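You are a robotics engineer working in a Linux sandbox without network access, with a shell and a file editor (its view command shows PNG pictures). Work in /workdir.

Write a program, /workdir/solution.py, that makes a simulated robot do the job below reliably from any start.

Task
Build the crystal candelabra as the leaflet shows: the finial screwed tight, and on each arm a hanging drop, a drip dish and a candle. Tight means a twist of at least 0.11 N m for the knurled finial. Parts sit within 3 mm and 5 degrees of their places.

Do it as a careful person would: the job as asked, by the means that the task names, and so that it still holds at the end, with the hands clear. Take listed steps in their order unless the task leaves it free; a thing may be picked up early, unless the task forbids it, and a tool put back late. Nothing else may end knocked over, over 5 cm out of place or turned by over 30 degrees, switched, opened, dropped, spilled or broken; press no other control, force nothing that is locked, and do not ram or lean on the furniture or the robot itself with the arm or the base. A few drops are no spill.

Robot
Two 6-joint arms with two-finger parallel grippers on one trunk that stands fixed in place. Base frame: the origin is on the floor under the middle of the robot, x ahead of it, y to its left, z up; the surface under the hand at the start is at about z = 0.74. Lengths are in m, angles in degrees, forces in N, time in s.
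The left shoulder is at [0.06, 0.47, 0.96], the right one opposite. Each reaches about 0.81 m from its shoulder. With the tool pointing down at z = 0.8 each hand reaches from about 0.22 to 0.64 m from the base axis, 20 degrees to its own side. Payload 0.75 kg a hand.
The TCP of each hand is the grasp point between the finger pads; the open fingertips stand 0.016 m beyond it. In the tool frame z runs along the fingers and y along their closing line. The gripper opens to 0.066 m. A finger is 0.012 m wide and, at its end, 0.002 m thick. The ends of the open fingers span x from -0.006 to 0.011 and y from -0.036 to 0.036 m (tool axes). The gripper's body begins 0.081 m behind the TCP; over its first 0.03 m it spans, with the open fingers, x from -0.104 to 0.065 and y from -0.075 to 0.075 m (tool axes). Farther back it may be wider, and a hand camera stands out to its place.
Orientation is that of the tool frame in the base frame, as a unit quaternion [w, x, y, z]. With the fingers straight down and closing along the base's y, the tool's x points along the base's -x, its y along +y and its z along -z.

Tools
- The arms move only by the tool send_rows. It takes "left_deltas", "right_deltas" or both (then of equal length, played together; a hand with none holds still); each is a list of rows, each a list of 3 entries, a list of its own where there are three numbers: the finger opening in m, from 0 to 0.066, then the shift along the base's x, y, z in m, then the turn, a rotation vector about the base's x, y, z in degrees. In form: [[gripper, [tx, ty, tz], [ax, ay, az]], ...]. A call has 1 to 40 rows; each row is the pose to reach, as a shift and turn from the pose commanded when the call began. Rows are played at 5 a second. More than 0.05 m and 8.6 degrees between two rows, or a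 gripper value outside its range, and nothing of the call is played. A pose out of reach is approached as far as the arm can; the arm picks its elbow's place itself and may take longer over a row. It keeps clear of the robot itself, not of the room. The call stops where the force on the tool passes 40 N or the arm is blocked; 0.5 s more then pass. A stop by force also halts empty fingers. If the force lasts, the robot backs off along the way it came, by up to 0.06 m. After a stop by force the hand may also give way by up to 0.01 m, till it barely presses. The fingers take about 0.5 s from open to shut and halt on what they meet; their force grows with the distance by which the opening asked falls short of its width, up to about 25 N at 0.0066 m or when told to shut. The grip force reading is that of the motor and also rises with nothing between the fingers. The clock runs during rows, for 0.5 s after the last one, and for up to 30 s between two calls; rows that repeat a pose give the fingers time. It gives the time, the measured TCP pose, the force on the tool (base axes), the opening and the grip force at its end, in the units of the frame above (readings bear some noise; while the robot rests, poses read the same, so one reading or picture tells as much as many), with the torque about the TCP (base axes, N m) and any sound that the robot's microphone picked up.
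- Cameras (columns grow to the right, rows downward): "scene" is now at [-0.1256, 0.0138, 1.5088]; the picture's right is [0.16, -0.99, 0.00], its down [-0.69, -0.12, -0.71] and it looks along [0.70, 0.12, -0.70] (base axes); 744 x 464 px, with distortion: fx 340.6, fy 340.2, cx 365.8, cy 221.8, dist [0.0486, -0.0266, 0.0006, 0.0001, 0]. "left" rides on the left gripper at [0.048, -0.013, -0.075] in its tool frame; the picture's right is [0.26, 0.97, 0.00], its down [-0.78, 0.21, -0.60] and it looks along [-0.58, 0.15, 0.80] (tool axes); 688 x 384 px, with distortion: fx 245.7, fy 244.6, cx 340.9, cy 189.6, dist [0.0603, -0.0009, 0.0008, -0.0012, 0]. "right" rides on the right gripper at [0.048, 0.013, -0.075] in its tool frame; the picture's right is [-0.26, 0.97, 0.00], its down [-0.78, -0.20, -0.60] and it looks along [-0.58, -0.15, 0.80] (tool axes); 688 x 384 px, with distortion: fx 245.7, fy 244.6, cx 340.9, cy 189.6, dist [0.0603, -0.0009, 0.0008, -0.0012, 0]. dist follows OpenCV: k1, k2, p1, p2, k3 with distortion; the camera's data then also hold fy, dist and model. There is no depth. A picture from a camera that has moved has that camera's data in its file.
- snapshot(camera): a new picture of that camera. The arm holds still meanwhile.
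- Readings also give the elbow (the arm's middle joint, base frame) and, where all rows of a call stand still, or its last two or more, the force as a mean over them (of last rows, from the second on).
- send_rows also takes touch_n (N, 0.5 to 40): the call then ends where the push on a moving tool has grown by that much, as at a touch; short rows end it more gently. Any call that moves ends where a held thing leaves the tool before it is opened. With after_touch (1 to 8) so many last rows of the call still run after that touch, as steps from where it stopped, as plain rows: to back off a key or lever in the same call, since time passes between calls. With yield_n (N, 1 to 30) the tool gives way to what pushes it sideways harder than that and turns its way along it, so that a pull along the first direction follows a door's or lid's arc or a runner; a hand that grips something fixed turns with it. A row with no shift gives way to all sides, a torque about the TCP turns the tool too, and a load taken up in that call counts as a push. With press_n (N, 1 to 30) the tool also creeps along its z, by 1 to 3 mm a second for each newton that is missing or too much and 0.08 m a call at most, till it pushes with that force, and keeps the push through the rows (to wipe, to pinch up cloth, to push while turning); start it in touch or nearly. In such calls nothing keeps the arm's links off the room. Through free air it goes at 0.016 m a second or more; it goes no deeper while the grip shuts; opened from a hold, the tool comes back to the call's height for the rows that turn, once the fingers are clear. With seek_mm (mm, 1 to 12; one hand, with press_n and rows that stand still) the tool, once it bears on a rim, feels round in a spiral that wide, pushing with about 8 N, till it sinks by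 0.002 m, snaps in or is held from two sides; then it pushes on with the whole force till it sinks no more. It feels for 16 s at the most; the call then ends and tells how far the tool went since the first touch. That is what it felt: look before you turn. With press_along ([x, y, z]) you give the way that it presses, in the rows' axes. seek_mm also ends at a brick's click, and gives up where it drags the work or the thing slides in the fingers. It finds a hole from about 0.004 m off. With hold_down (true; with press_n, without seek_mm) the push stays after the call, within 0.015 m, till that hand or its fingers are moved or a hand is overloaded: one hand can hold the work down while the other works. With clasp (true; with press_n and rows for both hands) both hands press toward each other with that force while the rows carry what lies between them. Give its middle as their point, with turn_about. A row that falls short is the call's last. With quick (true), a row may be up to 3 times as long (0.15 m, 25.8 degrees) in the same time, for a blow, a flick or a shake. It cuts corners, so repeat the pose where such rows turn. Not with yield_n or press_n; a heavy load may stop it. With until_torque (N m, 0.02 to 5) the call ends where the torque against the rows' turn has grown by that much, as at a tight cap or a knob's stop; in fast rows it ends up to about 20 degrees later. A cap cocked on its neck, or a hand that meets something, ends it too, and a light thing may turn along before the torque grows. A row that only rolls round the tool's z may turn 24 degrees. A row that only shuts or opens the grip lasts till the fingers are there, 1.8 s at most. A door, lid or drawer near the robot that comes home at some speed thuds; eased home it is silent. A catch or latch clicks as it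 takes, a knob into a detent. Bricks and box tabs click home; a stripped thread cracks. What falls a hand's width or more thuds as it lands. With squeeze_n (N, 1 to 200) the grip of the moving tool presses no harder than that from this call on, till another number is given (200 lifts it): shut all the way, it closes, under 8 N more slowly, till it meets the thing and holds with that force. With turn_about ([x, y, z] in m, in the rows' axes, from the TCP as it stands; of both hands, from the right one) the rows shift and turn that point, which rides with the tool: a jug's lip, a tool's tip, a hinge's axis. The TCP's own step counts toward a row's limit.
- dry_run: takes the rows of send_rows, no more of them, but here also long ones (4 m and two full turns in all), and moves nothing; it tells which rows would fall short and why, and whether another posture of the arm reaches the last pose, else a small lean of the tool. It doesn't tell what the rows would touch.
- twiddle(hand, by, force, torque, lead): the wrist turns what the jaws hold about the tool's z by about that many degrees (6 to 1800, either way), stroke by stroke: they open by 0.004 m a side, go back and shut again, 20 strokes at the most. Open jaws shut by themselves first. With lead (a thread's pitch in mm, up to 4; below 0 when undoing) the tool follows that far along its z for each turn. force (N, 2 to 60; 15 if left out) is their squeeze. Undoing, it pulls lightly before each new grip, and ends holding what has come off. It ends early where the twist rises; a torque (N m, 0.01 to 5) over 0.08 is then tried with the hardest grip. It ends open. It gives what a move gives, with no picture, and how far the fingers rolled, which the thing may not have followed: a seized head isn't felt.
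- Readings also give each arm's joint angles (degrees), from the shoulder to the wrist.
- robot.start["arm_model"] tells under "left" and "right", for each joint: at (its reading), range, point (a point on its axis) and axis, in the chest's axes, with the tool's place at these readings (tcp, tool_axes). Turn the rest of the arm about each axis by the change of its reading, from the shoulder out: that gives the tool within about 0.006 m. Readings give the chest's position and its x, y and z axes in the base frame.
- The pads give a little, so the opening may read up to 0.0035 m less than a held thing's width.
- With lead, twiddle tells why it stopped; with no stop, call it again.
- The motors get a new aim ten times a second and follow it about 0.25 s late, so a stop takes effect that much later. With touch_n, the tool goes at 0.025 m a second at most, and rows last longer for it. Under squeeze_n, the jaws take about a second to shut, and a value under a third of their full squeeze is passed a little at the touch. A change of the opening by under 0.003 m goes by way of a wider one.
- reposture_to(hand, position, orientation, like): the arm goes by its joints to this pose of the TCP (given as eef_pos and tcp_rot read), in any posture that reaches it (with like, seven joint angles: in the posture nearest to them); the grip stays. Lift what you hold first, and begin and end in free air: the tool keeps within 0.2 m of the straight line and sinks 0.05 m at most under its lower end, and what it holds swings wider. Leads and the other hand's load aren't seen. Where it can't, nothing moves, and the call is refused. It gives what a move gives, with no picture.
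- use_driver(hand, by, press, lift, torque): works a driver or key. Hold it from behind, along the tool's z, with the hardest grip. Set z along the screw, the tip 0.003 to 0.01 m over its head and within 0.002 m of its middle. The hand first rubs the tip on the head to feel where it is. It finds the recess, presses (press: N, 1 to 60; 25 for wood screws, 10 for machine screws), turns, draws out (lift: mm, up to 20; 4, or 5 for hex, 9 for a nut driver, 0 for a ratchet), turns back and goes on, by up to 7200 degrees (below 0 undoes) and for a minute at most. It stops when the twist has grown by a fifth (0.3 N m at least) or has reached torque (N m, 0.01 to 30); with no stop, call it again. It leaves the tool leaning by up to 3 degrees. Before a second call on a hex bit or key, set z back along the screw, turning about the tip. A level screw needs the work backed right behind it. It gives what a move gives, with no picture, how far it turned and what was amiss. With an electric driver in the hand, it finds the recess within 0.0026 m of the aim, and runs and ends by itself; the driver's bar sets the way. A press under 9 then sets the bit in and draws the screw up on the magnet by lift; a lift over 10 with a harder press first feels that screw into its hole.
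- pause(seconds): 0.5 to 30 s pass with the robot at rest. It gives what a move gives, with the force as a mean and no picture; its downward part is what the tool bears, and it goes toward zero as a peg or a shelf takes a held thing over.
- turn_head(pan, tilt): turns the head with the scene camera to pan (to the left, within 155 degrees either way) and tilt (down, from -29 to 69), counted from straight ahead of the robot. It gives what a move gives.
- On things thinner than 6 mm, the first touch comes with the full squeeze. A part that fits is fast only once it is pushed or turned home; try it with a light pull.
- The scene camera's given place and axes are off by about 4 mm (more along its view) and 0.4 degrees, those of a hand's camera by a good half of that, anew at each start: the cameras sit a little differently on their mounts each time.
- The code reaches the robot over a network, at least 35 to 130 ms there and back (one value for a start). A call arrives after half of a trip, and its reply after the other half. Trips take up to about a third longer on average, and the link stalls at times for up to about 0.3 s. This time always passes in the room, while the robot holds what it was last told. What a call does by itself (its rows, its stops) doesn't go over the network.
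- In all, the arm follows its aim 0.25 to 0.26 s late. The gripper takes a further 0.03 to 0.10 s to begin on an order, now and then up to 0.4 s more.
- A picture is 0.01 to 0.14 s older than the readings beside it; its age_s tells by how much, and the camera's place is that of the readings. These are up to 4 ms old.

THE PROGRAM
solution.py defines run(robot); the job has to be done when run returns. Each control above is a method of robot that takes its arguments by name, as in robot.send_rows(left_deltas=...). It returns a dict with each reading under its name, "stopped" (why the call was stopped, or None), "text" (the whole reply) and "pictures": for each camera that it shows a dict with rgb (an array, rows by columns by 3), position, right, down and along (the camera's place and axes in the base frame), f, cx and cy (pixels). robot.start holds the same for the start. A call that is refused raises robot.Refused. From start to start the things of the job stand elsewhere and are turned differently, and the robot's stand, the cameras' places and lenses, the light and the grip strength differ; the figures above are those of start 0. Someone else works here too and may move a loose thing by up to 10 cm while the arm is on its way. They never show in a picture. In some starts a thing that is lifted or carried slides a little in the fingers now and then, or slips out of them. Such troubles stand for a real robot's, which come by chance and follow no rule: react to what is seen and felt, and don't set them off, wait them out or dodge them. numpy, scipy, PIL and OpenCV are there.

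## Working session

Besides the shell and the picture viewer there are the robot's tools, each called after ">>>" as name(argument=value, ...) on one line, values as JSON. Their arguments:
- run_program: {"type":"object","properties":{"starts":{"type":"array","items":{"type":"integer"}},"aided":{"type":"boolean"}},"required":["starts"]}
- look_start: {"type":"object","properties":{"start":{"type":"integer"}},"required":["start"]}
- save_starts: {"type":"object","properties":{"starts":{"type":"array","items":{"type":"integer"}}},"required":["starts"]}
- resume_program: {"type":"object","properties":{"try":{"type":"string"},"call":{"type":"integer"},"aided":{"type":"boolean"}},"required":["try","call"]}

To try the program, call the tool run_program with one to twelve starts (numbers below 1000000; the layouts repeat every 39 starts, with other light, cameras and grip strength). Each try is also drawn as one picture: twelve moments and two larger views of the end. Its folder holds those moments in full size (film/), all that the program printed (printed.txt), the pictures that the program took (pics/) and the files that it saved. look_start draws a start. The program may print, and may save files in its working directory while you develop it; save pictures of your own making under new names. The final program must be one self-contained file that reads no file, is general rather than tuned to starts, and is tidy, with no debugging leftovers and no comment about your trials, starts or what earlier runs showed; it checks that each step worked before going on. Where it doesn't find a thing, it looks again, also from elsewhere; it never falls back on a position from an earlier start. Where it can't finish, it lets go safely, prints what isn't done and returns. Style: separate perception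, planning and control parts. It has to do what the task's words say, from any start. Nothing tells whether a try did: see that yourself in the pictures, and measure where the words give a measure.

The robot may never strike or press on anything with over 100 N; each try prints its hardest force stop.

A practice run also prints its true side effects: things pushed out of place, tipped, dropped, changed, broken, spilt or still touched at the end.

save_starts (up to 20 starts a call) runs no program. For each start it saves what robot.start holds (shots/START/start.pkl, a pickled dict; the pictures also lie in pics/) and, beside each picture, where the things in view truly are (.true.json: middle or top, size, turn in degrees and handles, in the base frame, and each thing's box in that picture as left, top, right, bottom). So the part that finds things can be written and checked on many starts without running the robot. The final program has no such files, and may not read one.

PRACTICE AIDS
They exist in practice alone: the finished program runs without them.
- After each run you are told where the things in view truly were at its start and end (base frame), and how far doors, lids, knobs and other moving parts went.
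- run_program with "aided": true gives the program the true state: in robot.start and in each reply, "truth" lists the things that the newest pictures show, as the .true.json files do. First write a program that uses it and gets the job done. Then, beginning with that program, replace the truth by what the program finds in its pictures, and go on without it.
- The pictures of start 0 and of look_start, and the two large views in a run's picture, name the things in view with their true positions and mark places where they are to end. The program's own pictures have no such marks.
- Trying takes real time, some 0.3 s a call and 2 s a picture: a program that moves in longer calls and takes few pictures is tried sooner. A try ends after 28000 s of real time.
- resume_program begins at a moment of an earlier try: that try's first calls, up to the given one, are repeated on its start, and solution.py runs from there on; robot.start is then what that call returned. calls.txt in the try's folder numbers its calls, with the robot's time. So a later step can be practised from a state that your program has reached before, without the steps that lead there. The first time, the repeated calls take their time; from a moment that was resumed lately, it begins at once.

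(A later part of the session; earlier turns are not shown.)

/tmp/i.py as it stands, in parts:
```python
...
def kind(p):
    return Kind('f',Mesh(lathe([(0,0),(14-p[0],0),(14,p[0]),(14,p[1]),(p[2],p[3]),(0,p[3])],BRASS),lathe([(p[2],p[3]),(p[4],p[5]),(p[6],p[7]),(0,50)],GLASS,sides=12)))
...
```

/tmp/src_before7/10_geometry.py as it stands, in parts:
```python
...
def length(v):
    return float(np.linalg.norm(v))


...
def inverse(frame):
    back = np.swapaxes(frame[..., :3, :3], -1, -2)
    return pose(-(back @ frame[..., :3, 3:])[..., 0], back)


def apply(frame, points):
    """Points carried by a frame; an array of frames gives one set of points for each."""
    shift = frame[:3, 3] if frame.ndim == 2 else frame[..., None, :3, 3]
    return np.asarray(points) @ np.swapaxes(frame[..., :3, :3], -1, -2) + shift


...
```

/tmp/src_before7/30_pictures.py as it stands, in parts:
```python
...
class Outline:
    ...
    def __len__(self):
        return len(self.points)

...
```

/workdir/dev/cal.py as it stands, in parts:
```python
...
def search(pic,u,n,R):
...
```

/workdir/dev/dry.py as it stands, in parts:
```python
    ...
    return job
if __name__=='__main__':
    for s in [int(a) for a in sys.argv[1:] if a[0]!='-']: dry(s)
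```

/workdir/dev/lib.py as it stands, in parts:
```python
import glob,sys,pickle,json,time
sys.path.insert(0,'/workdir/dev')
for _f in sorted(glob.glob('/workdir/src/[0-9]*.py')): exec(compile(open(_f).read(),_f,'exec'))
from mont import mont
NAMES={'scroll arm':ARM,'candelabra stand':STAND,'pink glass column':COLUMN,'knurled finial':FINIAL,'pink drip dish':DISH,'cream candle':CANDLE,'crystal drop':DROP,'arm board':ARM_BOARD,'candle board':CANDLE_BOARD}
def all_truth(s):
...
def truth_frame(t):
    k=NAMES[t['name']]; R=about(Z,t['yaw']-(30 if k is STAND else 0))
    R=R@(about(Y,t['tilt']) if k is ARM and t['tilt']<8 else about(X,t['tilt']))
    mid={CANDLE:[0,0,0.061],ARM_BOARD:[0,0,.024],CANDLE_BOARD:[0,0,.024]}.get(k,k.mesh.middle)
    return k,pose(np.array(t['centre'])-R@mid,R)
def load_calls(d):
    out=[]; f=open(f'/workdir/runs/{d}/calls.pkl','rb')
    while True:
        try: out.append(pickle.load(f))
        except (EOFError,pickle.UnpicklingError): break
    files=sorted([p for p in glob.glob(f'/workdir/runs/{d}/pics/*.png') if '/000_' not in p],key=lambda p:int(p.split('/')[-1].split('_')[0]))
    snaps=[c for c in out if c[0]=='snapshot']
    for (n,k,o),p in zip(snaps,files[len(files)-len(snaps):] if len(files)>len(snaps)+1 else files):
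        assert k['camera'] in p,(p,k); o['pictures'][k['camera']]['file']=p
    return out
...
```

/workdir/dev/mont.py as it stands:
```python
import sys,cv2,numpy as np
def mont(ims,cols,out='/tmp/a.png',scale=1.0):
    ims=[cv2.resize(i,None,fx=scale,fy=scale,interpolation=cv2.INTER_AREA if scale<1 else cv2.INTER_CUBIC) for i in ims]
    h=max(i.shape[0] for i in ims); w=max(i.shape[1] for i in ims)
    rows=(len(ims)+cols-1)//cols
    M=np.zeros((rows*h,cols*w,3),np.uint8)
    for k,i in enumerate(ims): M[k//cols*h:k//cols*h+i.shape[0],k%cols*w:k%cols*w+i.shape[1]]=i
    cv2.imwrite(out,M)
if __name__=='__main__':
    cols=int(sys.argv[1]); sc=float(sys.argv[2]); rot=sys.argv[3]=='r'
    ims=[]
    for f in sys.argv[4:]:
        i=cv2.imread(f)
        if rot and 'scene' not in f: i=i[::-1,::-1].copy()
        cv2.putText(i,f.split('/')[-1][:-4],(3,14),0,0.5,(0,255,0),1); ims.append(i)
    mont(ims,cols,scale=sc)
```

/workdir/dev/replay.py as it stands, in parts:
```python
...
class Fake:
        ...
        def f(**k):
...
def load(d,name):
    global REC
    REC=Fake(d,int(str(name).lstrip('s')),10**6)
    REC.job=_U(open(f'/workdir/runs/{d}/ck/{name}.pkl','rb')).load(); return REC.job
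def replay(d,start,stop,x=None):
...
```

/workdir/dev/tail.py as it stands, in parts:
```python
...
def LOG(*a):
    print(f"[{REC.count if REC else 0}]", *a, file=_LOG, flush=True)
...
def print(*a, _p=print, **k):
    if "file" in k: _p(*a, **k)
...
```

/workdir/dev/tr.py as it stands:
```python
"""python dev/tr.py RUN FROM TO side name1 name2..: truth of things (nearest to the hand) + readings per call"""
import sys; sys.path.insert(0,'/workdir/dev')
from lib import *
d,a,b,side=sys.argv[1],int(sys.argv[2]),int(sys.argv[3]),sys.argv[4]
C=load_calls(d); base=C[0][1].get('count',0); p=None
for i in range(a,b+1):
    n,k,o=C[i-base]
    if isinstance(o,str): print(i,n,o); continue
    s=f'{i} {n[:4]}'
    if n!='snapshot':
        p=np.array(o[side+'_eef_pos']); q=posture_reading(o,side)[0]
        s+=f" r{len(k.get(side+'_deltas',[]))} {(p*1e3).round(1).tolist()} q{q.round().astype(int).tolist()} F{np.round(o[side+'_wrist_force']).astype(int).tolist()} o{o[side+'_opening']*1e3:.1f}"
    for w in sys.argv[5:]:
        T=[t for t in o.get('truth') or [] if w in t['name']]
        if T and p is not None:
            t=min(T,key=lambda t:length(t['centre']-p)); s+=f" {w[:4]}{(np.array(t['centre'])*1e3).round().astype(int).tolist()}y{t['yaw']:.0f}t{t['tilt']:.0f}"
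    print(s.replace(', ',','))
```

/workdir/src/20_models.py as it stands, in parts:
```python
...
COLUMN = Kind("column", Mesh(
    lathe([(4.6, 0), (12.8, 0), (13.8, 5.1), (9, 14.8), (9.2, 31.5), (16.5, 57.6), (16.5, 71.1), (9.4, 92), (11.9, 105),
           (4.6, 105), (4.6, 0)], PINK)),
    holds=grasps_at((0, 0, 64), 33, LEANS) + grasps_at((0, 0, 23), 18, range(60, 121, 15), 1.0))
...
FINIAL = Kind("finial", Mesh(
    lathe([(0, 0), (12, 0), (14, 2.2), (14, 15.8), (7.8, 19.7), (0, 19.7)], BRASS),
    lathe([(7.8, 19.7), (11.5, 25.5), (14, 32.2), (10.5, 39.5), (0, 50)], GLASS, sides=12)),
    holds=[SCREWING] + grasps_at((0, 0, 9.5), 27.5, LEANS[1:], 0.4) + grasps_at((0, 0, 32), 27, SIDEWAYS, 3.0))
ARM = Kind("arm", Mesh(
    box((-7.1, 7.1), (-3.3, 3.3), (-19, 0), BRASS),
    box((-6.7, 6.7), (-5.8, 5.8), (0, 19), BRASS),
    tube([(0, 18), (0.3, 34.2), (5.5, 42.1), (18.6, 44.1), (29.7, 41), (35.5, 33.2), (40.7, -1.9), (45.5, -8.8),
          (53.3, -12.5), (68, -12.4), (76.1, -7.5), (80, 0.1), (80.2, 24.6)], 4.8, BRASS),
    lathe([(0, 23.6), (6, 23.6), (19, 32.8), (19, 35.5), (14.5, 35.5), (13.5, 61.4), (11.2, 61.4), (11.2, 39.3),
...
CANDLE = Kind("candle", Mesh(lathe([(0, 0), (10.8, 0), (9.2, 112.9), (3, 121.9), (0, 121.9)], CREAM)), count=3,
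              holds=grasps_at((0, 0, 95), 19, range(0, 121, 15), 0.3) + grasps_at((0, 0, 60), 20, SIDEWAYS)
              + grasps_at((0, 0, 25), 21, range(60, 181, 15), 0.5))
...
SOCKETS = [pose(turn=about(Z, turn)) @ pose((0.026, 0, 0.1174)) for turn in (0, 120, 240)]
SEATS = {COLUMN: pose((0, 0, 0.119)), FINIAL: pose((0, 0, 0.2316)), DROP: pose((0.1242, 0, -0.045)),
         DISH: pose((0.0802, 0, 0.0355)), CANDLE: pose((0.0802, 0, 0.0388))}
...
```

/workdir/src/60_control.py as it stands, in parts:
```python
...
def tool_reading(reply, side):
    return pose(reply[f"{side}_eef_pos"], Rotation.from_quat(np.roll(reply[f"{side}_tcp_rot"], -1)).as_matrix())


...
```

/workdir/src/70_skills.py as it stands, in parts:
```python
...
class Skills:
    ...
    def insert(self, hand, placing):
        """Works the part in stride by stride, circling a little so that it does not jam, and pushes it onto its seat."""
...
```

```bash
cd /workdir; export OMP_NUM_THREADS=1 OPENBLAS_NUM_THREADS=1; cat > dev/wt.py <<'E'
"""python dev/wt.py RUN KIND [FROM TO]: believed (WATCH) against true offsets of a part from its seat"""
import sys,re; sys.path.insert(0,'/workdir/dev')
from lib import *
def true_offset(truth,kind):
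    T=lambda n:[t for t in truth if n in t['name'] and 'board' not in t['name']]
    bases=[truth_frame(t)[1] for t in T('stand' if kind in (COLUMN,FINIAL,ARM) else 'scroll arm')]
    seats=[b@s for b in bases for s in (SOCKETS if kind is ARM else [SEATS[kind]])]
    mid=np.array([0,0,.061]) if kind is CANDLE else kind.mesh.middle
    return [(apply(inverse(s),np.array(t['centre']))-mid,t['tilt'],np.array(t['centre'])) for t in T(kind.name) for s in seats]
def report(d,kind,a=0,b=9999):
    C=load_calls(d); base=C[0][1].get('count',0); side='left'
    for l in open(f'/workdir/runs/{d}/log.txt'):
        m=re.match(r'\[(\d+)\]',l)
        if not m or not a<=int(m[1])<=b: continue
        i=int(m[1]); key=kind.name[:4]
        if '> put' in l or '> mend' in l: side='right' if 'right' in l else 'left'; head=l
        if re.search(r'WATCH '+key,l):
            if head: print(head.rstrip()[:120]); head=None
            o=C[i-base][2]; j=i
            while C[j-base][0]=='snapshot': j-=1
            p=np.array(C[j-base][2][side+'_eef_pos'])
            c=[x for x in true_offset(o.get('truth') or [],kind) if length(x[2]-p)<0.11]
            t=min(c,key=lambda x:length(x[0])) if c else None
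            print(l.rstrip().replace('  WATCH ','').replace(', ',','),'| true', (t[0]*1e3).round().astype(int).tolist() if t else None, t and t[1])
        elif 'SETBACK' in l and kind.name in l or 'seated? '+key in l and i<C.__len__()-30: print(l.rstrip()[:110])
if __name__=='__main__':
    report(sys.argv[1],globals()[sys.argv[2]],*map(int,sys.argv[3:]))
E
python dev/wt.py 022_start2 DROP 255 382; python dev/wt.py 022_start3 DROP 250 345
```

```text
[258] > put left <left c0.5 w15 h0.0 lean10 tool11 at[0.35, 0.349, 0.894]> cpu39
[260] drop14 UNSEEN offset [28.5,-3.1,7.6] depth -13.1 tilt [-0.1,-0.1,0.0] | true [25, -3, 10] 8
[262] drop14 UNSEEN offset [19.2,-0.1,6.9] depth -3.8 tilt [-0.1,-0.1,0.0] | true [17, 0, 9] 8
[264] drop14  offset [14.8,4.6,6.2] depth 0.6 tilt [0.4,10.5,0.0] | true [13, 5, 8] 8
[267] drop14  offset [20.8,2.9,6.7] depth -5.4 tilt [-0.2,-4.9,0.0] | true [22, 3, 8] 2
[270] drop14 UNSEEN offset [13.8,-0.1,8.8] depth 1.6 tilt [0.2,0.1,0.0] | true [14, 0, 11] 3
[273] drop14 UNSEEN offset [19.3,-1.0,6.6] depth -3.9 tilt [-0.0,0.4,0.0] | true [18, -1, 8] 3
[275] drop14 UNSEEN offset [14.1,-0.7,8.8] depth 1.3 tilt [0.0,0.3,0.0] | true [13, -1, 11] 3
[278] drop14 UNSEEN offset [19.1,1.0,5.6] depth -3.7 tilt [0.1,0.2,0.0] | true [19, 2, 7] 3
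[280] drop14 UNSEEN offset [13.8,-0.3,7.6] depth 1.6 tilt [0.3,0.4,0.0] | true [13, -1, 9] 3
[283] drop14 UNSEEN offset [19.1,0.8,6.1] depth -3.7 tilt [0.1,0.3,0.0] | true [19, 1, 8] 3
[285] drop14  offset [13.9,-0.1,8.3] depth 1.5 tilt [0.4,5.4,0.0] | true [14, 0, 9] 3
[286] SETBACK the drop does not find its opening
[288] > put left <left c0.7 w15 h0.0 lean1 tool3 at[0.245, 0.105, 0.891]> cpu49
[290] drop14  offset [26.6,-0.1,10.7] depth -11.2 tilt [0.6,0.3,0.0] | true [23, 0, 11] 6
[292] drop14  offset [18.8,-1.3,4.2] depth -3.4 tilt [-2.2,3.9,0.0] | true [16, -2, 6] 6
[294] drop14  offset [12.8,-1.6,3.0] depth 2.6 tilt [-0.7,1.4,0.0] | true [12, 0, 5] 2
[296] drop14  offset [-0.4,-1.0,4.9] depth 15.8 tilt [-0.6,0.4,0.0] | true [-1, -1, 6] 1
[298] drop14  offset [0.1,-0.2,-0.1] depth 15.3 tilt [0.1,0.3,0.0] | true [0, 0, 1] 1
[302]   seated? drop14 [0.0, -0.6, -0.8] lean 0.3 misses 0 True
[311] > put left <left c0.7 w15 h0.0 lean15 tool13 at[0.508, 0.139, 0.892]> cpu55
[313] drop15  offset [28.2,-1.5,5.5] depth -12.8 tilt [0.5,-0.1,0.0] | true [25, -2, 5] 9
[315] drop15  offset [19.1,0.7,8.2] depth -3.7 tilt [-0.0,-0.1,0.0] | true [16, 0, 8] 9
[317] drop15  offset [13.0,0.7,8.8] depth 2.4 tilt [0.1,0.5,0.0] | true [10, 1, 9] 9
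[319] drop15  offset [0.5,0.6,9.7] depth 14.9 tilt [0.1,0.0,0.0] | true [-3, 1, 8] 9
[321] drop15 UNSEEN offset [-0.4,-0.7,0.8] depth 15.8 tilt [0.2,-0.1,0.0] | true [-5, -2, 0] 8
[325]   seated? drop15 [2.0, -1.0, -0.4] lean 0.9 misses 0 True
[335] > put left <left c1.4 w15 h0.0 lean42 tool44 at[0.35, 0.353, 0.89]> cpu58
[337] drop16  offset [27.0,-0.2,3.8] depth -11.6 tilt [0.6,2.4,0.0] | true [31, 1, 4] 4
[339] drop16  offset [20.9,0.4,8.2] depth -5.5 tilt [-0.1,-0.1,0.0] | true [25, 2, 9] 6
[341] drop16  offset [15.9,0.1,8.9] depth -0.5 tilt [-0.1,0.1,0.0] | true [21, 1, 10] 6
[344] drop16  offset [20.1,-0.3,6.6] depth -4.7 tilt [-0.5,3.7,0.0] | true [27, 2, 7] 6
[346] drop16  offset [15.6,0.3,8.1] depth -0.2 tilt [0.8,-3.6,0.0] | true [22, 1, 9] 10
[349] drop16  offset [20.1,0.0,6.9] depth -4.7 tilt [-0.2,0.3,0.0] | true [25, 1, 7] 6
[351] drop16  offset [16.0,0.6,7.1] depth -0.6 tilt [-0.1,0.1,0.0] | true [21, 1, 8] 6
[354] drop16  offset [19.6,-0.4,6.3] depth -4.2 tilt [-0.6,3.1,0.0] | true [26, 1, 7] 6
[356] drop16  offset [14.8,-0.1,6.8] depth 0.6 tilt [0.5,-0.2,0.0] | true [22, 1, 8] 10
[359] drop16  offset [20.7,0.0,7.6] depth -5.3 tilt [-0.5,0.1,0.0] | true [28, 2, 9] 9
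[361] drop16  offset [15.3,-0.7,7.4] depth 0.1 tilt [0.1,-0.0,0.0] | true [23, 1, 9] 9
[362] SETBACK the drop does not find its opening
[364] > put left <left c1.8 w15 h0.0 lean36 tool38 at[0.35, 0.355, 0.892]> cpu67
[366] drop16  offset [30.0,0.4,6.0] depth -14.6 tilt [-0.6,-0.4,0.0] | true [38, 0, 8] 9
[368] drop16  offset [22.7,-1.7,7.6] depth -7.3 tilt [-0.3,-2.6,0.0] | true [28, -2, 9] 9
[370] drop16  offset [14.0,0.8,7.6] depth 1.4 tilt [0.1,0.6,0.0] | true [20, 1, 9] 6
[373] drop16  offset [20.0,-0.7,7.3] depth -4.6 tilt [-0.3,0.2,0.0] | true [26, -1, 8] 7
[375] drop16  offset [12.9,0.4,7.3] depth 2.5 tilt [-0.1,3.1,0.0] | true [20, 1, 9] 6
[377] drop16  offset [-0.3,0.5,7.0] depth 15.7 tilt [0.1,-1.3,0.0] | true [7, 0, 8] 9
[379] drop16  offset [-1.2,0.5,0.2] depth 16.6 tilt [0.2,-0.4,0.0] | true [6, 0, 1] 8
[251] > put left <left c0.8 w15 h0.0 lean14 tool16 at[0.485, 0.341, 0.892]> cpu49
[254] drop13  offset [28.1,-2.4,7.8] depth -12.7 tilt [-0.5,-0.2,0.0] | true [30, -3, 7] 5
[256] drop13  offset [19.9,-1.5,7.6] depth -4.5 tilt [-0.1,-0.2,0.0] | true [22, -2, 7] 5
[258] drop13  offset [13.0,-0.4,6.7] depth 2.4 tilt [0.1,0.2,0.0] | true [15, 0, 6] 4
[260] drop13  offset [-1.1,0.2,7.8] depth 16.5 tilt [-0.0,0.1,0.0] | true [1, 0, 7] 4
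[262] drop13  offset [-0.5,0.1,0.6] depth 15.9 tilt [-0.3,0.1,0.0] | true [2, 0, 0] 4
[266]   seated? drop13 [7.5, 2.1, 5.6] lean 4.2 misses 0 False
[270]   seated? drop13 [0.4, 2.4, 3.4] lean 0.9 misses 0 False
[270] > mend drop13 cpu58
[278] drop13  offset [3.1,0.1,0.1] depth 12.3 tilt [-6.2,7.0,0.0] | true [4, 1, 0] 3
[280] drop13  offset [-0.0,-0.2,11.2] depth 15.4 tilt [-0.2,-0.0,0.0] | true [3, 3, 10] 7
[282] drop13  offset [3.7,-2.6,7.4] depth 11.7 tilt [-0.7,-0.4,0.0] | true [6, 2, 8] 7
[284] drop13  offset [4.5,-2.6,6.0] depth 10.9 tilt [-0.7,-0.0,0.0] | true [7, 3, 8] 7
[286] drop13  offset [4.4,-2.8,6.1] depth 11.0 tilt [-0.9,0.1,0.0] | true [7, 3, 7] 7
[286] SETBACK the drop does not come to hang
[290]   seated? drop13 [2.4, 0.0, 0.0] lean 0.0 misses 0 True
[294]   seated? drop13 [9.3, -0.4, -1.3] lean 6.0 misses 0 False
[294] > mend drop13 cpu61
[303] drop13  offset [7.0,-0.6,0.0] depth 8.4 tilt [-3.3,-1.0,0.0] | true [11, 0, 1] 6
[305] drop13  offset [-1.4,-1.0,8.7] depth 16.8 tilt [-0.3,0.6,0.0] | true [2, -1, 8] 5
[307] drop13  offset [-0.8,-0.6,0.6] depth 16.2 tilt [-0.1,-0.0,0.0] | true [2, 0, 0] 5
[311]   seated? drop13 [3.1, 0.4, -0.5] lean 5.8 misses 0 False
[315]   seated? drop13 [4.2, 0.3, -1.8] lean 0.8 misses 0 False
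[324] > put right <right c0.9 w15 h0.0 lean41 tool43 at[0.307, 0.145, 0.891]> cpu64
[326] drop14  offset [27.9,1.0,1.7] depth -12.5 tilt [0.5,-0.1,0.0] | true [36, 1, 2] 9
[328] drop14  offset [19.4,-0.6,6.6] depth -4.0 tilt [0.1,0.3,0.0] | true [27, -1, 8] 9
[331] drop14  offset [13.3,2.7,4.9] depth 2.1 tilt [0.4,0.3,0.0] | true [21, 2, 6] 9
[333] drop14  offset [1.5,0.3,8.6] depth 13.9 tilt [0.1,-4.1,0.0] | true [7, 0, 9] 9
[335] drop14  offset [0.3,1.0,1.4] depth 15.1 tilt [-0.5,8.6,0.0] | true [3, 0, 1] 5
[337] drop14  offset [-0.2,1.0,2.4] depth 15.6 tilt [0.6,-0.3,0.0] | true [6, 2, 3] 13
[341]   seated? drop14 [-0.0, 0.0, -0.0] lean 0.0 misses 0 True
```

```bash
cd /workdir; export OMP_NUM_THREADS=1 OPENBLAS_NUM_THREADS=1
echo 25; grep -E "^\[(3[4-7][0-9]|38[0-2])\]" runs/022_start25/log.txt | grep -vE "slide err|checkp" | cut -c1-210 | tail -32; echo 19;  grep -E "^\[(38[5-9]|39[0-9]|4[0-3][0-9])\]" runs/022_start19/log.txt | grep -E ">|SETB|stopped|grip|look.*drop16" | cut -c1-230 | sed -E 's/(look \w+).* (!?drop16[^ ]*)/\1 \2/'
```

```text
25
[350]   WATCH drop15  offset [10.9, 0.7, 5.1] depth 4.5 tilt [0.0, -0.1, 0.0]
[350] > insert right drop15 cpu61
[351]   press err [-0.9, 0.9, 1.3] 0.3deg F [15.4, 11.7, -2.0]
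[352]   look right AB9:70 stan10:69 arm13:97 arm12:80 drop15:82(5.9,7)
[352]   WATCH drop15  offset [-0.5, -1.8, 8.8] depth 15.9 tilt [-5.4, 0.6, 0.0]
[352] > hang right drop15 cpu61
[353]   press err [0.4, -0.1, -0.5] 0.3deg F [3.5, 0.7, 6.0]
[354]   look right AB9:62 stan10:73 arm13:90 arm12:80(1.8,2) drop15:92(6.3,7)
[354]   WATCH drop15  offset [-0.7, 1.4, 0.6] depth 16.1 tilt [6.8, -0.1, 0.0]
[354] > leave right drop15 cpu62
[356]   grip 31.8 -> 31.6 0.0
[358]   look right arm12:85 AB9:73 stan10:85 arm13:80 colu20:98(1.4,0) drop15:80(1.8,2)
[358]   seated? drop15 [-0.3, 0.5, -1.3] lean 1.0 misses 0 True
[358] > take ['drop16']  cpu62
[359] > close_in right drop16 <right c4.0 w15 h0.0 lean15 tool15 at[0.284, -0.36, 0.838]> cpu62
[360]   look right CB8:91 drop16:90(1.7,0)
[362]   look right CB8:84 drop16:94(1.9,2)
[364]   grip 0.0 -> 13.7 29.3
[366]   look right CB8:92 drop16:93(3.1,6)
[366] > pass_on right <left c2.4 w15 h0.0 lean90 tool37 at[0.355, -0.033, 0.949]>  cpu63
[368]   look right stan10:84 arm12:90 arm13:64 colu20:97(1.4,0) arm11:83 AB9:67 fini24:58 drop16:81(0.8,1)
[369] > close_in left drop16 <left c2.4 w15 h0.0 lean90 tool39 at[0.356, -0.033, 0.948]> cpu64
[370]   look left CB8:96 dish23:83(1.1,1) arm12:83 drop15:100 drop16:81(3.0,5)
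[372]   look left CB8:66 arm12:86 dish23:82 drop15:96 drop16:85(0.4,1)
[374]   grip 0.0 -> 17.3 29.4
[376] SOUND heard: thud
[376]   grip 31.7 -> 31.1 0.1
[377] stopped: stopped in row 7 (right hand): the force on the tool passed its limit at 40 N (the readings are from after the stop) (hand on the other arm); the commanded pose is now the measured one
[378] SETBACK the right arm stopped: stopped in row 7 (right hand): the force on the tool passed its limit at 40 N (the readings are from after the stop) (hand on the other arm); the commanded pose is now the m
[380]   look left CB8:77 cand17:73(1.6,0) !drop16:19/c16/s3/n70 !drop16:19/c11/s1/n72
[381] stopped: stopped in row 4 (right hand): the force on the tool passed its limit at 44 N (the readings are from after the stop) (hand on the other arm); the commanded pose is now the measured one
[382] SETBACK the right arm stopped: stopped in row 4 (right hand): the force on the tool passed its limit at 44 N (the readings are from after the stop) (hand on the other arm); the commanded pose is now the m
19
[386] > take ['drop16']  cpu55
[390] > close_in right drop16 <right c2.0 w15 h0.0 lean15 tool16 at[0.279, -0.375, 0.837]> cpu55
[391]   look right drop16:88
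[393]   look right drop16:92(1.3,1)
[395]   grip 0.0 -> 13.9 32.3
[397]   look right drop16:92(1.0,2)
[397] > put right <right c1.3 w15 h0.0 lean16 tool14 at[0.507, -0.062, 0.892]> cpu56
[400]   look right drop16:78(3.8,5)
[400] SETBACK the right arm cannot reach along the line
[402] > pass_on right <left c4.8 w15 h0.0 lean135 tool94 at[0.356, 0.189, 0.951]>  cpu58
[404]   look right drop16:81(1.2,2)
[405] > close_in left drop16 <left c4.8 w15 h0.0 lean135 tool94 at[0.355, 0.187, 0.958]> cpu59
[406]   look left drop16:76(3.9,5)
[409]   look left drop16:74(0.4,1)
[411]   grip 0.0 -> 13.8 32.8
[413]   grip 31.9 -> 31.6 0.0
[415]   look left drop16:76(0.5,1)
[416] > pass_on left <right c2.8 w15 h0.0 lean15 tool44 at[0.334, 0.175, 0.954]>  cpu60
[418]   look left drop16:63(1.8,2)
[420] > close_in right drop16 <right c2.8 w15 h0.0 lean15 tool43 at[0.334, 0.178, 0.954]> cpu60
[421]   look right drop16:87(4.0,1)
[423]   look right drop16:81(2.0,1)
[427]   grip 0.0 -> 16.2 32.6
[429]   grip 31.8 -> 31.2 0.1
[430] stopped: stopped in row 7 (left hand): the force on the tool passed its limit at 40 N (the readings are from after the stop) (hand on the other arm); the commanded pose is now the measured one
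[431] SETBACK the robot refused a move (it found no way there; nothing moved)
[433]   look right drop16:85(2.8,5)
[435]   look right drop16:83(0.1,0)
[435] > pass_on right <left c6.0 w18 h0.0 lean75 tool43 at[0.449, 0.016, 0.92]>  cpu61
[437]   look right drop16:90(0.5,0)
[438] > close_in left drop16 <left c6.0 w18 h0.0 lean75 tool42 at[0.436, 0.029, 0.917]> cpu65
[439]   look left drop16:62(2.7,4)
```

```bash
cd /workdir; export OMP_NUM_THREADS=1 OPENBLAS_NUM_THREADS=1; python dev/tr.py 022_start25 368 378 right drop | grep -v snap; python dev/tr.py 022_start25 371 377 left| grep -v snap;  python dev/tr.py 022_start19 427 431 left | grep -v snap; python dev/tr.py 022_start19 427 431 right| grep -v snap; python dev/replay.py 022_start25 366 373 368 370 372 > /dev/null; python - <<'E'
import cv2,numpy as np,glob
a=cv2.imread('/tmp/a.png'); print(a.shape, sorted(glob.glob('/workdir/runs/022_start25/film/*'))[-4:])
E
sed -n '/^def finger_section/,$p' src/20_models.py
```

```text
369 send r0 [357.4,-33.3,936.6] q[41,24,116,121,52,-88] F[0,2,-1] o13.7 drop[362,1,928]y168t71
371 send r0 [357.3,-33.3,936.6] q[41,24,116,121,52,-88] F[1,1,-2] o13.7 drop[361,1,928]y168t71
373 send r0 [357.3,-33.4,936.7] q[41,24,116,121,52,-88] F[2,2,-3] o13.7 drop[361,1,928]y168t71
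374 send r0 [357.0,-33.2,937.1] q[41,24,116,121,51,-87] F[3,1,-2] o13.7 drop[361,1,929]y168t71
375 send r1 [356.9,-33.2,937.1] q[41,24,116,121,51,-87] F[3,3,-2] o13.7 drop[361,1,929]y168t71
376 send r2 [360.4,-36.3,934.1] q[41,24,116,121,51,-87] F[3,-1,-1] o31.1 drop[245,23,847]y75t2
377 send r9 [334.7,-62.3,941.4] q[39,19,123,117,55,-87] F[-5,-6,2] o31.4 drop[245,23,847]y75t2
378 repo r0 [334.9,-61.8,941.3] q[39,19,123,117,55,-87] F[2,4,-3] o31.5 drop[245,23,847]y75t2
371 send r10 [350.8,-20.7,960.8] q[68,28,77,-33,54,5] F[-4,9,-4] o32.9
373 send r6 [364.6,-25.2,943.6] q[67,31,75,-34,52,6] F[0,-1,0] o32.9
374 send r2 [364.1,-25.4,943.5] q[67,31,75,-34,52,6] F[-1,-1,-1] o17.3
375 send r0 [364.1,-25.4,943.2] q[67,31,75,-34,52,6] F[0,0,-1] o17.3
376 send r0 [363.3,-26.2,947.2] q[67,31,75,-34,52,6] F[-2,2,1] o17.3
377 send r0 [338.2,-51.1,954.6] q[70,31,74,-34,50,5] F[-1,0,0] o15.8
427 send r0 [350.7,190.9,946.3] q[14,28,124,96,92,-10] F[1,1,0] o13.6
428 send r1 [350.7,190.9,946.3] q[14,28,124,96,92,-10] F[2,-1,0] o13.6
429 send r2 [352.6,191.5,949.2] q[14,28,124,96,92,-10] F[1,-1,0] o31.2
430 send r9 [340.7,201.4,950.7] q[13,28,124,92,95,-10] F[0,1,-1] o34.8
431 reposture_to it found no way there; nothing moved
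427 send r2 [333.9,173.7,951.7] q[70,51,40,-14,49,-111] F[3,8,2] o16.2
428 send r0 [333.9,173.7,951.8] q[70,51,40,-14,49,-111] F[3,10,2] o16.2
429 send r0 [330.1,174.5,948.4] q[70,51,41,-14,49,-110] F[-3,-4,-1] o14.2
430 send r0 [320.0,181.2,950.7] q[71,51,41,-14,48,-110] F[0,2,0] o13.6
431 reposture_to it found no way there; nothing moved
(922, 1652, 3) ['/workdir/runs/022_start25/film/08_537s.png', '/workdir/runs/022_start25/film/09_744s.png', '/workdir/runs/022_start25/film/10_876s.png', '/workdir/runs/022_start25/film/11_947s.png']
def finger_section(z):
    """The least and greatest x and y of a finger at the tool's z; y counts outward from the jaw's opening."""
    back = np.minimum((FINGER_TIP - z) / 0.07, 1)
    return tuple(MM * (tip + back * (root - tip)) for tip, root in ((-1, -25), (9, 23), (0, 6.5), (2, 31)))


def finger_spheres():
    spheres = []
    for z in np.array([13.5, 9, 3, -4, -12, -21, -32, -45, -60]) * MM:
        x0, x1, y0, y1 = finger_section(z)
        radius = (y1 - y0) / 2
        spheres += [(x, y0 + radius, z, radius + 0.02 * (FINGER_TIP - z)) for x in np.linspace(x0 + radius, x1 - radius, 3)]
    return np.array(spheres)


FINGER = finger_spheres()
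HOUSING = MM * np.array([(x, y, -94, 25) for x in (-11, 11) for y in (-56, -28, 0, 28, 56)]
                        + [(48, -10, -86, 20), (48, 10, -86, 20), (-48, 0, -122, 25), (-87, 0, -117, 37),
                           (0, 0, -135, 36), (0, 0, -168, 36), (0, 0, -200, 38)])


def hand_spheres(opening):
    """Spheres (x, y, z, radius) that cover the gripper, in the tool frame; the fingers' come first."""
    finger = FINGER + [0, opening / 2, 0, 0]
    return np.r_[finger, finger * [1, -1, 1, 1], HOUSING]
```

View /tmp/a.png

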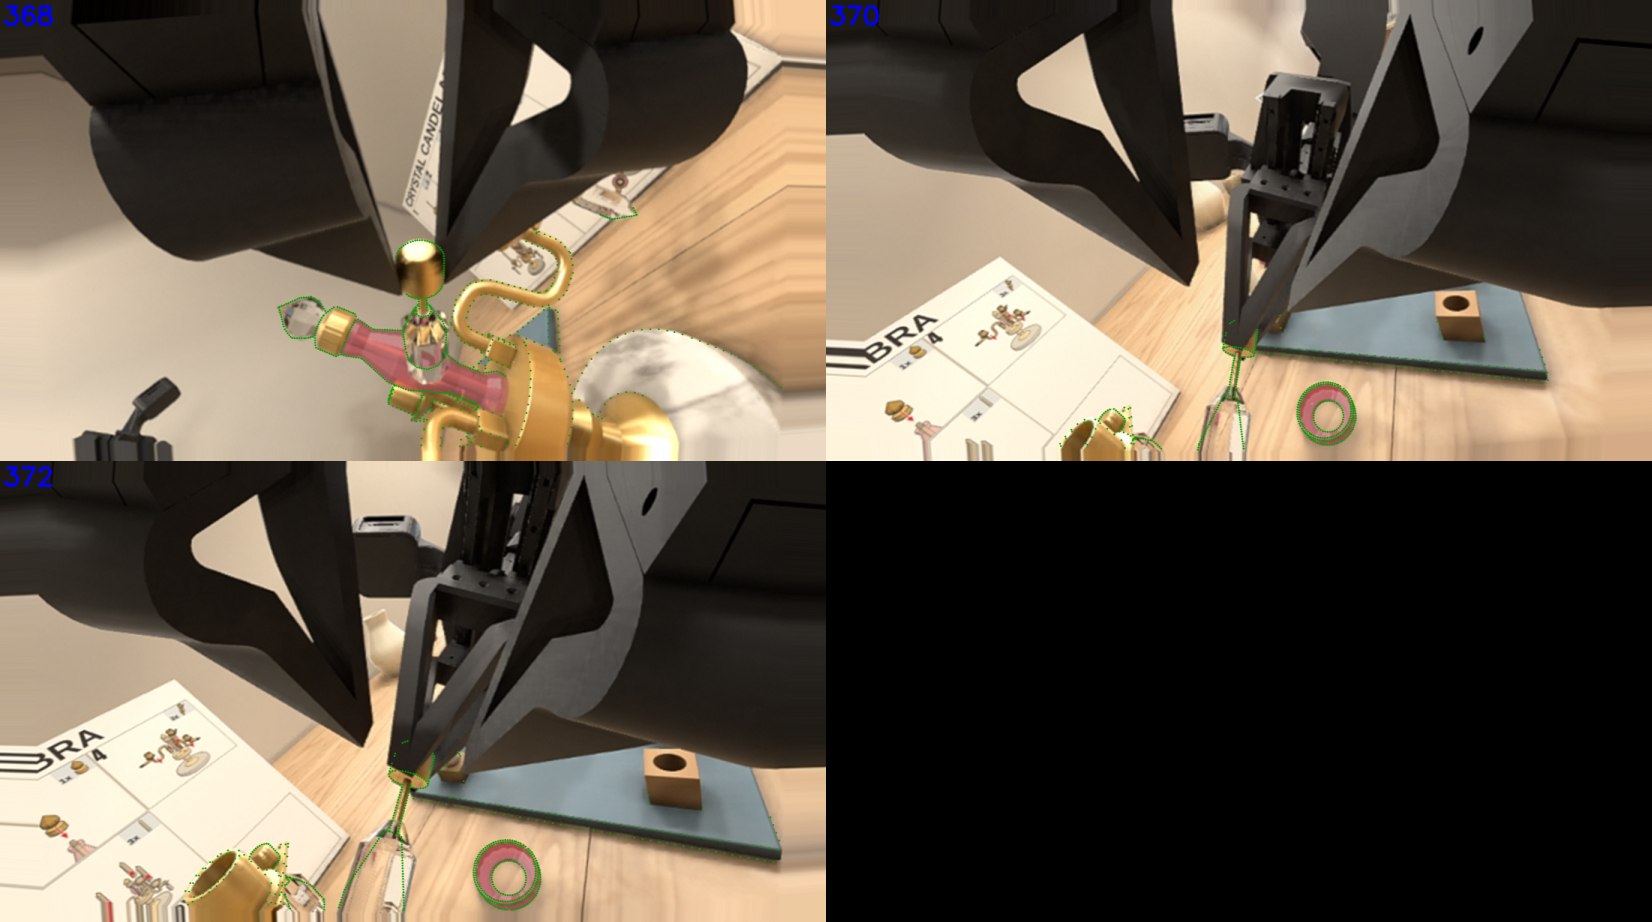

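```bash
cd /workdir; export OMP_NUM_THREADS=1 OPENBLAS_NUM_THREADS=1; for s in 4 9 25 6 16; do echo "== $s"; awk '/> take \[.colu/{if (n++>=0 && seen) exit} /slide_stand/{seen=1} {print}' runs/022_start$s/log.txt | grep -E "stand at|close_in.*stan|haul|SETB|grip|> take|set_down" | sed -E 's/ F \[.*open/ o/; s/ cpu[0-9]+//; s/, /,/g' | awk '/haul/{h=$0; if(!k++) print; next} {if(k>1) print "   .." k " " h; k=0; print}' | cut -c1-140 | head -34; done
```

```text
== 4
[25] stand at [489.9,95.7] goal [369.9,65.7]
[27] > close_in left stan10 <left c4.2 w27 h0.0 lean60 tool60 at[0.488,0.096,0.8]>
[35]   grip 0.0 -> 31.3 21.6
[35] SETBACK the fingers missed the stand
[37]   grip 45.0 -> 44.7 0.1
[40] > close_in left stan10 <left c4.9 w27 h0.0 lean65 tool64 at[0.489,0.097,0.8]>
[47]   grip 0.0 -> 25.4 22.2
[48]   haul [-12.3  -2.4   6.5] lag [-12.1,-13.5,18.3] at [462.2,91.9,798.6] o 25.4
   ..5 [52]   haul [-4.9 -2.2  6.5] lag [-10.1,-11.3,17.5] at [380.3,79.1,798.4] o 25.5
[55]   grip 45.0 -> 45.5 0.2
[58] stand at [377.0,71.6] goal [377.0,71.6]
== 9
[24] stand at [503.9,104.3] goal [383.9,119.3]
[24] > take ['dish21'] 
[32]   grip 0.0 -> 54.8 25.8
[34] > set_down left
[40]   grip 66.0 -> 66.3 0.0
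[43] > close_in left stan10 <left c2.9 w27 h0.0 lean60 tool60 at[0.503,0.104,0.8]>
[51]   grip 0.0 -> 29.1 25.8
[52]   haul [-12.4   1.4   6.5] lag [-10.3,-10.2,16.1] at [476.8,101.7,799.2] o 23.8
[55]   grip 45.0 -> 44.8 0.1
[58] stand at [488.2,109.6] goal [388.2,124.6]
[59] > close_in left stan10 <left c2.1 w27 h0.0 lean60 tool61 at[0.486,0.108,0.8]>
[66]   grip 0.0 -> 28.7 26.3
[67]   haul [-12.4   1.7   6.5] lag [-10.2,-9.6,14.9] at [460.4,109.3,800.1] o 24.1
[70]   grip 45.0 -> 44.9 0.0
[73] stand at [470.6,116.6] goal [390.6,131.6]
[74] > close_in left stan10 <left c1.4 w27 h0.0 lean60 tool61 at[0.468,0.115,0.8]>
[81]   grip 0.0 -> 30.8 25.8
[81] SETBACK the fingers missed the stand
[83]   grip 45.0 -> 44.6 0.1
[85] > close_in left stan10 <left c2.9 w27 h0.0 lean60 tool61 at[0.469,0.115,0.8]>
[92]   grip 0.0 -> 28.8 25.4
[93]   haul [-12.3   2.4   6.5] lag [-9.1,-6.3,13.3] at [443.4,114.1,800.5] o 23.6
[96]   grip 45.0 -> 44.5 0.0
[99] stand at [454.8,121.1] goal [454.8,121.1]
== 25
[24] stand at [445.9,60.6] goal [375.9,90.6]
[27] > close_in left stan10 <left c2.9 w27 h0.0 lean60 tool60 at[0.444,0.06,0.8]>
[34]   grip 0.0 -> 25.0 28.8
[35]   haul [-11.6   4.6   6.5] lag [-6.9,-4.5,12.6] at [417.4,64.9,800.0] o 21.7
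   ..2 [37]   haul [-10.4   4.    6.5] lag [0.1,0.0,0.1] at [406.5,63.0,803.3] o 0.2
[40]   grip 45.0 -> 45.1 0.1
[43] stand at [433.9,66.0] goal [373.9,96.0]
[44] > close_in left stan10 <left c3.6 w27 h0.0 lean60 tool61 at[0.431,0.065,0.8]>
[51]   grip 0.0 -> 30.7 29.3
[51] SETBACK the fingers missed the stand
[53]   grip 45.0 -> 45.3 0.1
[57] > close_in right stan10 <right c5.3 w27 h0.0 lean70 tool70 at[0.432,0.063,0.8]>
[64]   grip 0.0 -> 28.0 28.8
[65]   haul [-11.4   5.1   6.5] lag [-24.6,19.0,24.9] at [405.3,75.4,799.4] o 27.9
   ..3 [67]   haul [-7.9  4.1  6.5] lag [-30.5,21.1,26.0] at [379.0,86.4,799.1] o 27.7
[70]   grip 45.0 -> 44.6 0.2
[74] stand at [375.9,89.4] goal [375.9,89.4]
== 6
[38] stand at [503.1,117.2] goal [413.1,147.2]
[40] > close_in left stan10 <left c1.2 w27 h0.0 lean60 tool60 at[0.501,0.117,0.8]>
[47]   grip 0.0 -> 29.6 33.0
[48]   haul [-11.9   3.8   6.5] lag [-6.8,-4.8,10.0] at [478.5,121.0,802.0] o 25.0
[51]   grip 45.0 -> 44.8 0.2
[54] stand at [486.8,122.1] goal [416.8,152.1]
[55] > close_in left stan10 <left c1.1 w27 h0.0 lean60 tool60 at[0.485,0.122,0.8]>
[62]   grip 0.0 -> 27.4 32.7
[63]   haul [-11.6   4.7   6.5] lag [-5.8,-2.8,10.1] at [462.2,126.1,801.9] o 25.0
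   ..4 [66]   haul [-8.8  3.3  6.5] lag [-4.1,-1.3,8.8] at [408.1,147.8,802.4] o 24.8
[69]   grip 45.0 -> 45.0 0.1
[72] stand at [416.2,149.2] goal [416.2,149.2]
== 16
[51] stand at [580.0,151.2] goal [400.0,181.2]
[51] > take ['dish20'] 
[57]   grip 0.0 -> 54.7 32.7
[59] > set_down left
[65]   grip 66.0 -> 66.2 0.0
[68] > close_in left stan10 <left c4.5 w27 h0.0 lean65 tool65 at[0.578,0.151,0.8]>
[75]   grip 0.0 -> 26.9 33.0
[76]   haul [-12.4   1.8   6.5] lag [-6.1,-10.1,17.3] at [555.0,155.5,795.9] o 26.4
   ..10 [85]   haul [-7.2  0.3  6.5] lag [-6.7,-5.6,12.7] at [395.8,179.2,796.3] o 26.0
[88]   grip 45.0 -> 45.1 0.0
[91] stand at [402.4,181.6] goal [402.4,181.6]
```

```bash
cd /workdir; export OMP_NUM_THREADS=1 OPENBLAS_NUM_THREADS=1; python dev/wt.py 022_start16 ARM 295 322 | cut -c1-130; grep -E "^\[(31[0-9]|320)\]" runs/022_start16/log.txt | grep look | cut -c1-200; python dev/wt.py 022_start16 DISH 480 600 | awk 'NR<8 || /put|SETB|seated/' | cut -c1-130;  python dev/wt.py 022_start16 CANDLE 655 705 | awk 'NR<6 || NR>11' | cut -c1-130
```

```text
[298] > put left <left c2.7 w28 h1.6 lean75 tool74 at[0.318, 0.253, 0.904]> cpu102
[300] arm18  offset [0.7,-0.8,29.8] depth -10.0 tilt [1.4,-1.7,0.6] | true [0, -3, 32] 1
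[302] arm18  offset [0.1,0.6,23.2] depth -3.4 tilt [0.1,-0.3,-0.2] | true [0, -2, 24] 2
[304] arm18  offset [1.0,2.5,18.1] depth 1.7 tilt [1.7,0.2,0.3] | true [1, -2, 19] 1
[306] arm18 UNSEEN offset [0.9,0.1,13.6] depth 6.2 tilt [-0.5,-0.1,-0.2] | true [-1, -2, 15] 5
[308] arm18 UNSEEN offset [-0.6,-1.3,9.3] depth 10.5 tilt [-0.3,0.1,-0.1] | true [-4, -1, 12] 13
[310] arm18 UNSEEN offset [-2.3,-2.3,6.8] depth 13.0 tilt [-0.6,0.5,0.0] | true [-6, -1, 9] 18
[312] arm18 UNSEEN offset [0.3,-3.9,0.3] depth 19.5 tilt [-0.7,-0.6,0.4] | true [-6, 0, 5] 26
[316]   seated? arm18 [0.0, -0.0, 0.0] lean 0.0 misses 1 True
[320] SETBACK the arm has come off
[310]   look left CB8:84 arm23:80 arm11:78 colu19:64 drop12:92 AB9:100 !arm18:35/c86/s5/n161 !arm18:44/c83/s2/n180
[312]   look left CB8:76(1.2,0) arm23:94 arm11:62 colu19:71 stan10:48 drop12:100 AB9:100 !arm18:42/c79/s12/n166 !arm18:29/c93/s5/n123
[316]   look left CB8:83 arm11:88 stan10:86 arm23:84 colu19:93 AB9:76 !arm18:14/c53/s5/n169 !arm18:10/c37/s4/n164
[318]   look left arm11:90 stan10:89 AB9:94 CB8:71 colu19:90 !arm18:12/c26/s6/n187 !arm18:16/c26/s3/n188
[320]   look left AB9:66(1.6,0) stan10:90 !arm18:7/c13/s10/n147 !arm18:8/c13/s4/n155
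[482] > put right <right c1.1 w54 h0.0 lean15 tool17 at[0.382, 0.068, 0.906]> cpu146
[484] dish22  offset [-1.6,2.8,44.2] depth -18.3 tilt [0.2,0.7,0.0] | true [-2, 2, 43] 1
[486] dish22  offset [0.5,1.3,31.8] depth -5.9 tilt [0.2,-0.2,0.0] | true [0, 2, 31] 1
[488] dish22  offset [1.2,-0.4,35.5] depth -9.6 tilt [0.3,0.6,0.0] | true [1, 0, 34] 1
[491] dish22  offset [-1.3,0.7,47.2] depth -21.3 tilt [0.3,0.9,0.0] | true [-1, 1, 46] 2
[493] dish22  offset [0.9,-0.7,27.4] depth -1.5 tilt [0.2,-0.2,0.0] | true [0, -1, 26] 1
[496] dish22  offset [-0.5,1.1,40.1] depth -14.2 tilt [0.4,0.4,0.0] | true [-1, 1, 39] 2
[509] SETBACK the dish does not find its opening
[510] > put right <right c1.4 w54 h0.0 lean14 tool17 at[0.383, 0.068, 0.906]> cpu150
[537] SETBACK the dish does not find its opening
[538] > put right <right c2.1 w54 h0.0 lean14 tool16 at[0.382, 0.068, 0.906]> cpu153
[567] SETBACK the dish does not find its opening
[581] > put left <left c2.6 w54 h0.0 lean89 tool89 at[0.32, 0.253, 0.904]> cpu158
[593]   seated? dish22 [0.6, -0.2, -1.0] lean 1.9 misses 0 True
[657] > put right <right c0.6 w20 h0.0 lean30 tool32 at[0.383, 0.068, 0.96]> cpu180
[659] cand17  offset [-0.2,1.9,33.8] depth -11.2 tilt [0.3,-0.1,0.0] | true [0, 2, 34] 1
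[661] cand17  offset [0.3,0.5,26.8] depth -4.2 tilt [-0.1,-0.2,0.0] | true [1, 1, 27] 1
[664] cand17  offset [2.9,-0.5,21.5] depth 1.1 tilt [0.0,-0.7,0.0] | true [3, -1, 23] 0
[667] cand17  offset [0.5,0.3,31.7] depth -9.1 tilt [-0.2,0.2,0.0] | true [2, 0, 33] 1
[688] cand17  offset [-0.3,-0.9,21.5] depth 1.1 tilt [-0.2,-0.5,0.0] | true [-1, -2, 23] 1
[689] SETBACK the candle does not find its opening
[690] > put right <right c1.1 w20 h0.0 lean30 tool32 at[0.382, 0.069, 0.959]> cpu185
[692] cand17  offset [0.1,0.1,39.7] depth -17.1 tilt [-0.0,0.2,0.0] | true [1, -1, 40] 1
[694] cand17  offset [0.3,-0.3,31.8] depth -9.2 tilt [0.1,0.1,0.0] | true [1, -2, 32] 1
[697] cand17  offset [3.0,-0.8,21.4] depth 1.2 tilt [-0.2,-0.6,0.0] | true [2, -2, 23] 1
[700] cand17  offset [0.4,-0.8,29.3] depth -6.7 tilt [-0.4,-0.0,0.0] | true [1, -2, 30] 0
[703] cand17  offset [3.3,0.2,21.3] depth 1.3 tilt [0.2,-2.2,0.0] | true [1, -1, 22] 1
```

```bash
cd /workdir; export OMP_NUM_THREADS=1 OPENBLAS_NUM_THREADS=1; grep -E "^\[(48[2-9]|49[0-9])\]" runs/022_start16/log.txt | grep -E "err|came" | cut -c1-100; python dev/tr.py 022_start16 483 496 right | grep -v snap;  python dev/tr.py 022_start16 303 314 left arm stand| grep -v snap; python dev/tr.py 022_start9 47 53 left stand | grep -v snap; cat > /tmp/t2.py <<'E'
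import sys; sys.argv=['x']
exec(open('/workdir/dev/replay.py').read().replace("__name__=='__main__'","0"))
for n in sorted(int(f.split('/')[-1][:-4]) for f in glob.glob('/workdir/runs/022_start16/ck/[0-9]*.pkl'))[-30::4]:
    job=load('022_start16',n); f=job.skills.hands['right'].friction; LOG(f.learnt.T.round(2).tolist())
E
python /tmp/t2.py
```

```text
[485]   slide err [1.1, -0.7, 1.9] 0.3deg F [11.7, 17.1, 3.1]
[487]   press err [-0.8, -1.5, 9.6] 0.5deg F [-8.2, -11.7, -5.1]
[489]   slide err [0.5, -0.3, 3.5] 0.4deg F [-3.9, -6.1, -4.6]
[489]   came along True
[490]   slide err [-0.0, -0.3, 16.9] 1.1deg F [-4.4, -6.5, 0.1]
[492]   press err [-1.2, -1.3, 1.9] 0.3deg F [13.0, 20.2, 2.0]
[494]   slide err [0.5, -0.1, 8.2] 0.5deg F [-2.6, -1.7, -2.2]
[494]   came along True
[495]   slide err [0.7, -0.5, 9.8] 0.6deg F [2.3, 4.6, 1.0]
[497]   press err [-0.9, -1.5, 5.3] 0.2deg F [1.2, 2.4, -2.8]
[499]   slide err [-0.4, -0.4, 1.1] 0.2deg F [0.2, 0.3, -2.5]
[499]   came along True
483 send r27 [387.2,61.5,948.2] q[56,56,21,7,89,157] F[3,6,2] o54.2
485 send r6 [385.4,60.4,935.8] q[56,54,28,6,85,157] F[12,17,3] o54.2
487 send r38 [383.6,59.8,939.5] q[56,53,30,7,83,156] F[-8,-12,-5] o54.2
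489 send r5 [384.1,59.3,949.0] q[56,53,28,6,85,157] F[-4,-6,-5] o54.2
490 send r6 [384.5,61.2,950.7] q[57,53,27,6,85,156] F[-4,-6,0] o54.2
492 send r38 [383.1,60.5,931.5] q[57,53,31,6,83,157] F[13,20,2] o54.2
494 send r5 [383.7,60.3,945.7] q[57,53,27,6,85,157] F[-3,-2,-2] o54.2
495 send r6 [385.1,60.9,943.7] q[56,54,27,6,85,156] F[2,5,1] o54.2
303 send r38 [299.6,247.8,911.5] q[8,14,135,75,75,32] F[6,1,-6] o26.9 arm[329,239,897]y150t1 stan[400,179,857]y171t0
305 send r12 [301.0,248.2,907.7] q[8,13,135,74,74,32] F[-4,3,8] o27.0 arm[331,238,893]y152t5 stan[400,179,857]y171t0
307 send r12 [302.5,248.3,903.2] q[8,15,134,74,74,31] F[-6,1,9] o27.2 arm[333,235,890]y157t13 stan[400,179,857]y171t0
309 send r12 [303.8,248.0,900.0] q[8,15,134,75,73,30] F[-4,1,10] o27.3 arm[334,234,887]y159t18 stan[400,179,857]y171t0
311 send r12 [303.3,249.6,895.2] q[8,16,135,74,73,30] F[-7,3,7] o27.8 arm[334,233,883]y162t26 stan[400,179,857]y171t0
313 send r1 [303.6,249.6,895.2] q[8,16,135,74,73,30] F[4,0,-4] o27.8 arm[334,233,883]y162t27 stan[400,179,857]y171t0
314 send r2 [303.6,249.6,895.3] q[8,16,134,74,73,30] F[0,0,-4] o45.8 arm[390,342,769]y172t77 stan[400,179,857]y171t0
48 send r6 [497.3,75.9,814.3] q[60,61,59,-68,75,119] F[-7,3,-1] o45.4 stan[507,104,857]y-102t0
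49 send r6 [501.4,83.0,808.8] q[59,62,59,-69,75,118] F[-6,5,0] o45.3 stan[507,104,857]y-102t0
50 send r5 [501.9,83.2,808.7] q[59,62,59,-69,75,119] F[0,-5,-3] o45.5 stan[507,104,857]y-102t0
51 send r2 [500.6,80.4,810.1] q[59,62,59,-69,75,119] F[0,-6,-4] o29.1 stan[511,103,859]y-100t1
52 send r6 [478.9,83.3,809.5] q[61,60,64,-70,76,123] F[21,-16,-10] o23.8 stan[491,108,857]y-101t0
53 send r2 [478.8,83.2,809.3] q[61,59,65,-70,76,123] F[-3,6,1] o23.7 stan[491,108,857]y-101t0
[358] [[0.16, -0.18, 0.08, -0.1, 0.21, 0.19], [0.11, 0.08, 0.07, 0.12, -0.01, 0.32]]
[400] [[0.16, 0.15, -0.23, -0.06, 0.3, 0.26], [-0.08, -0.02, -0.31, -0.06, -0.36, 0.75]]
[447] [[0.28, -0.34, -0.1, -0.09, 0.11, 0.63], [-0.01, -0.0, -0.61, 0.26, -0.46, 0.67]]
[510] [[0.07, 0.76, -0.15, 0.01, -0.1, 0.24], [-0.03, -0.31, -0.51, 0.24, -0.66, 0.57]]
[593] [[0.37, 0.27, -0.14, -0.12, -0.1, 0.84], [0.23, -0.24, -0.49, 0.17, -0.74, 0.03]]
[646] [[0.13, 0.34, -0.07, -0.34, 0.03, 0.39], [0.14, -0.09, -0.26, -0.15, -1.36, -0.33]]
[728] [[0.12, 0.25, -0.31, 0.13, -0.14, 0.27], [-0.15, -0.08, -0.28, -0.01, -1.88, -0.05]]
[785] [[0.18, -0.25, 0.05, -0.01, -0.14, 0.48], [-0.09, -0.15, -0.21, 0.29, -2.33, 0.29]]
```

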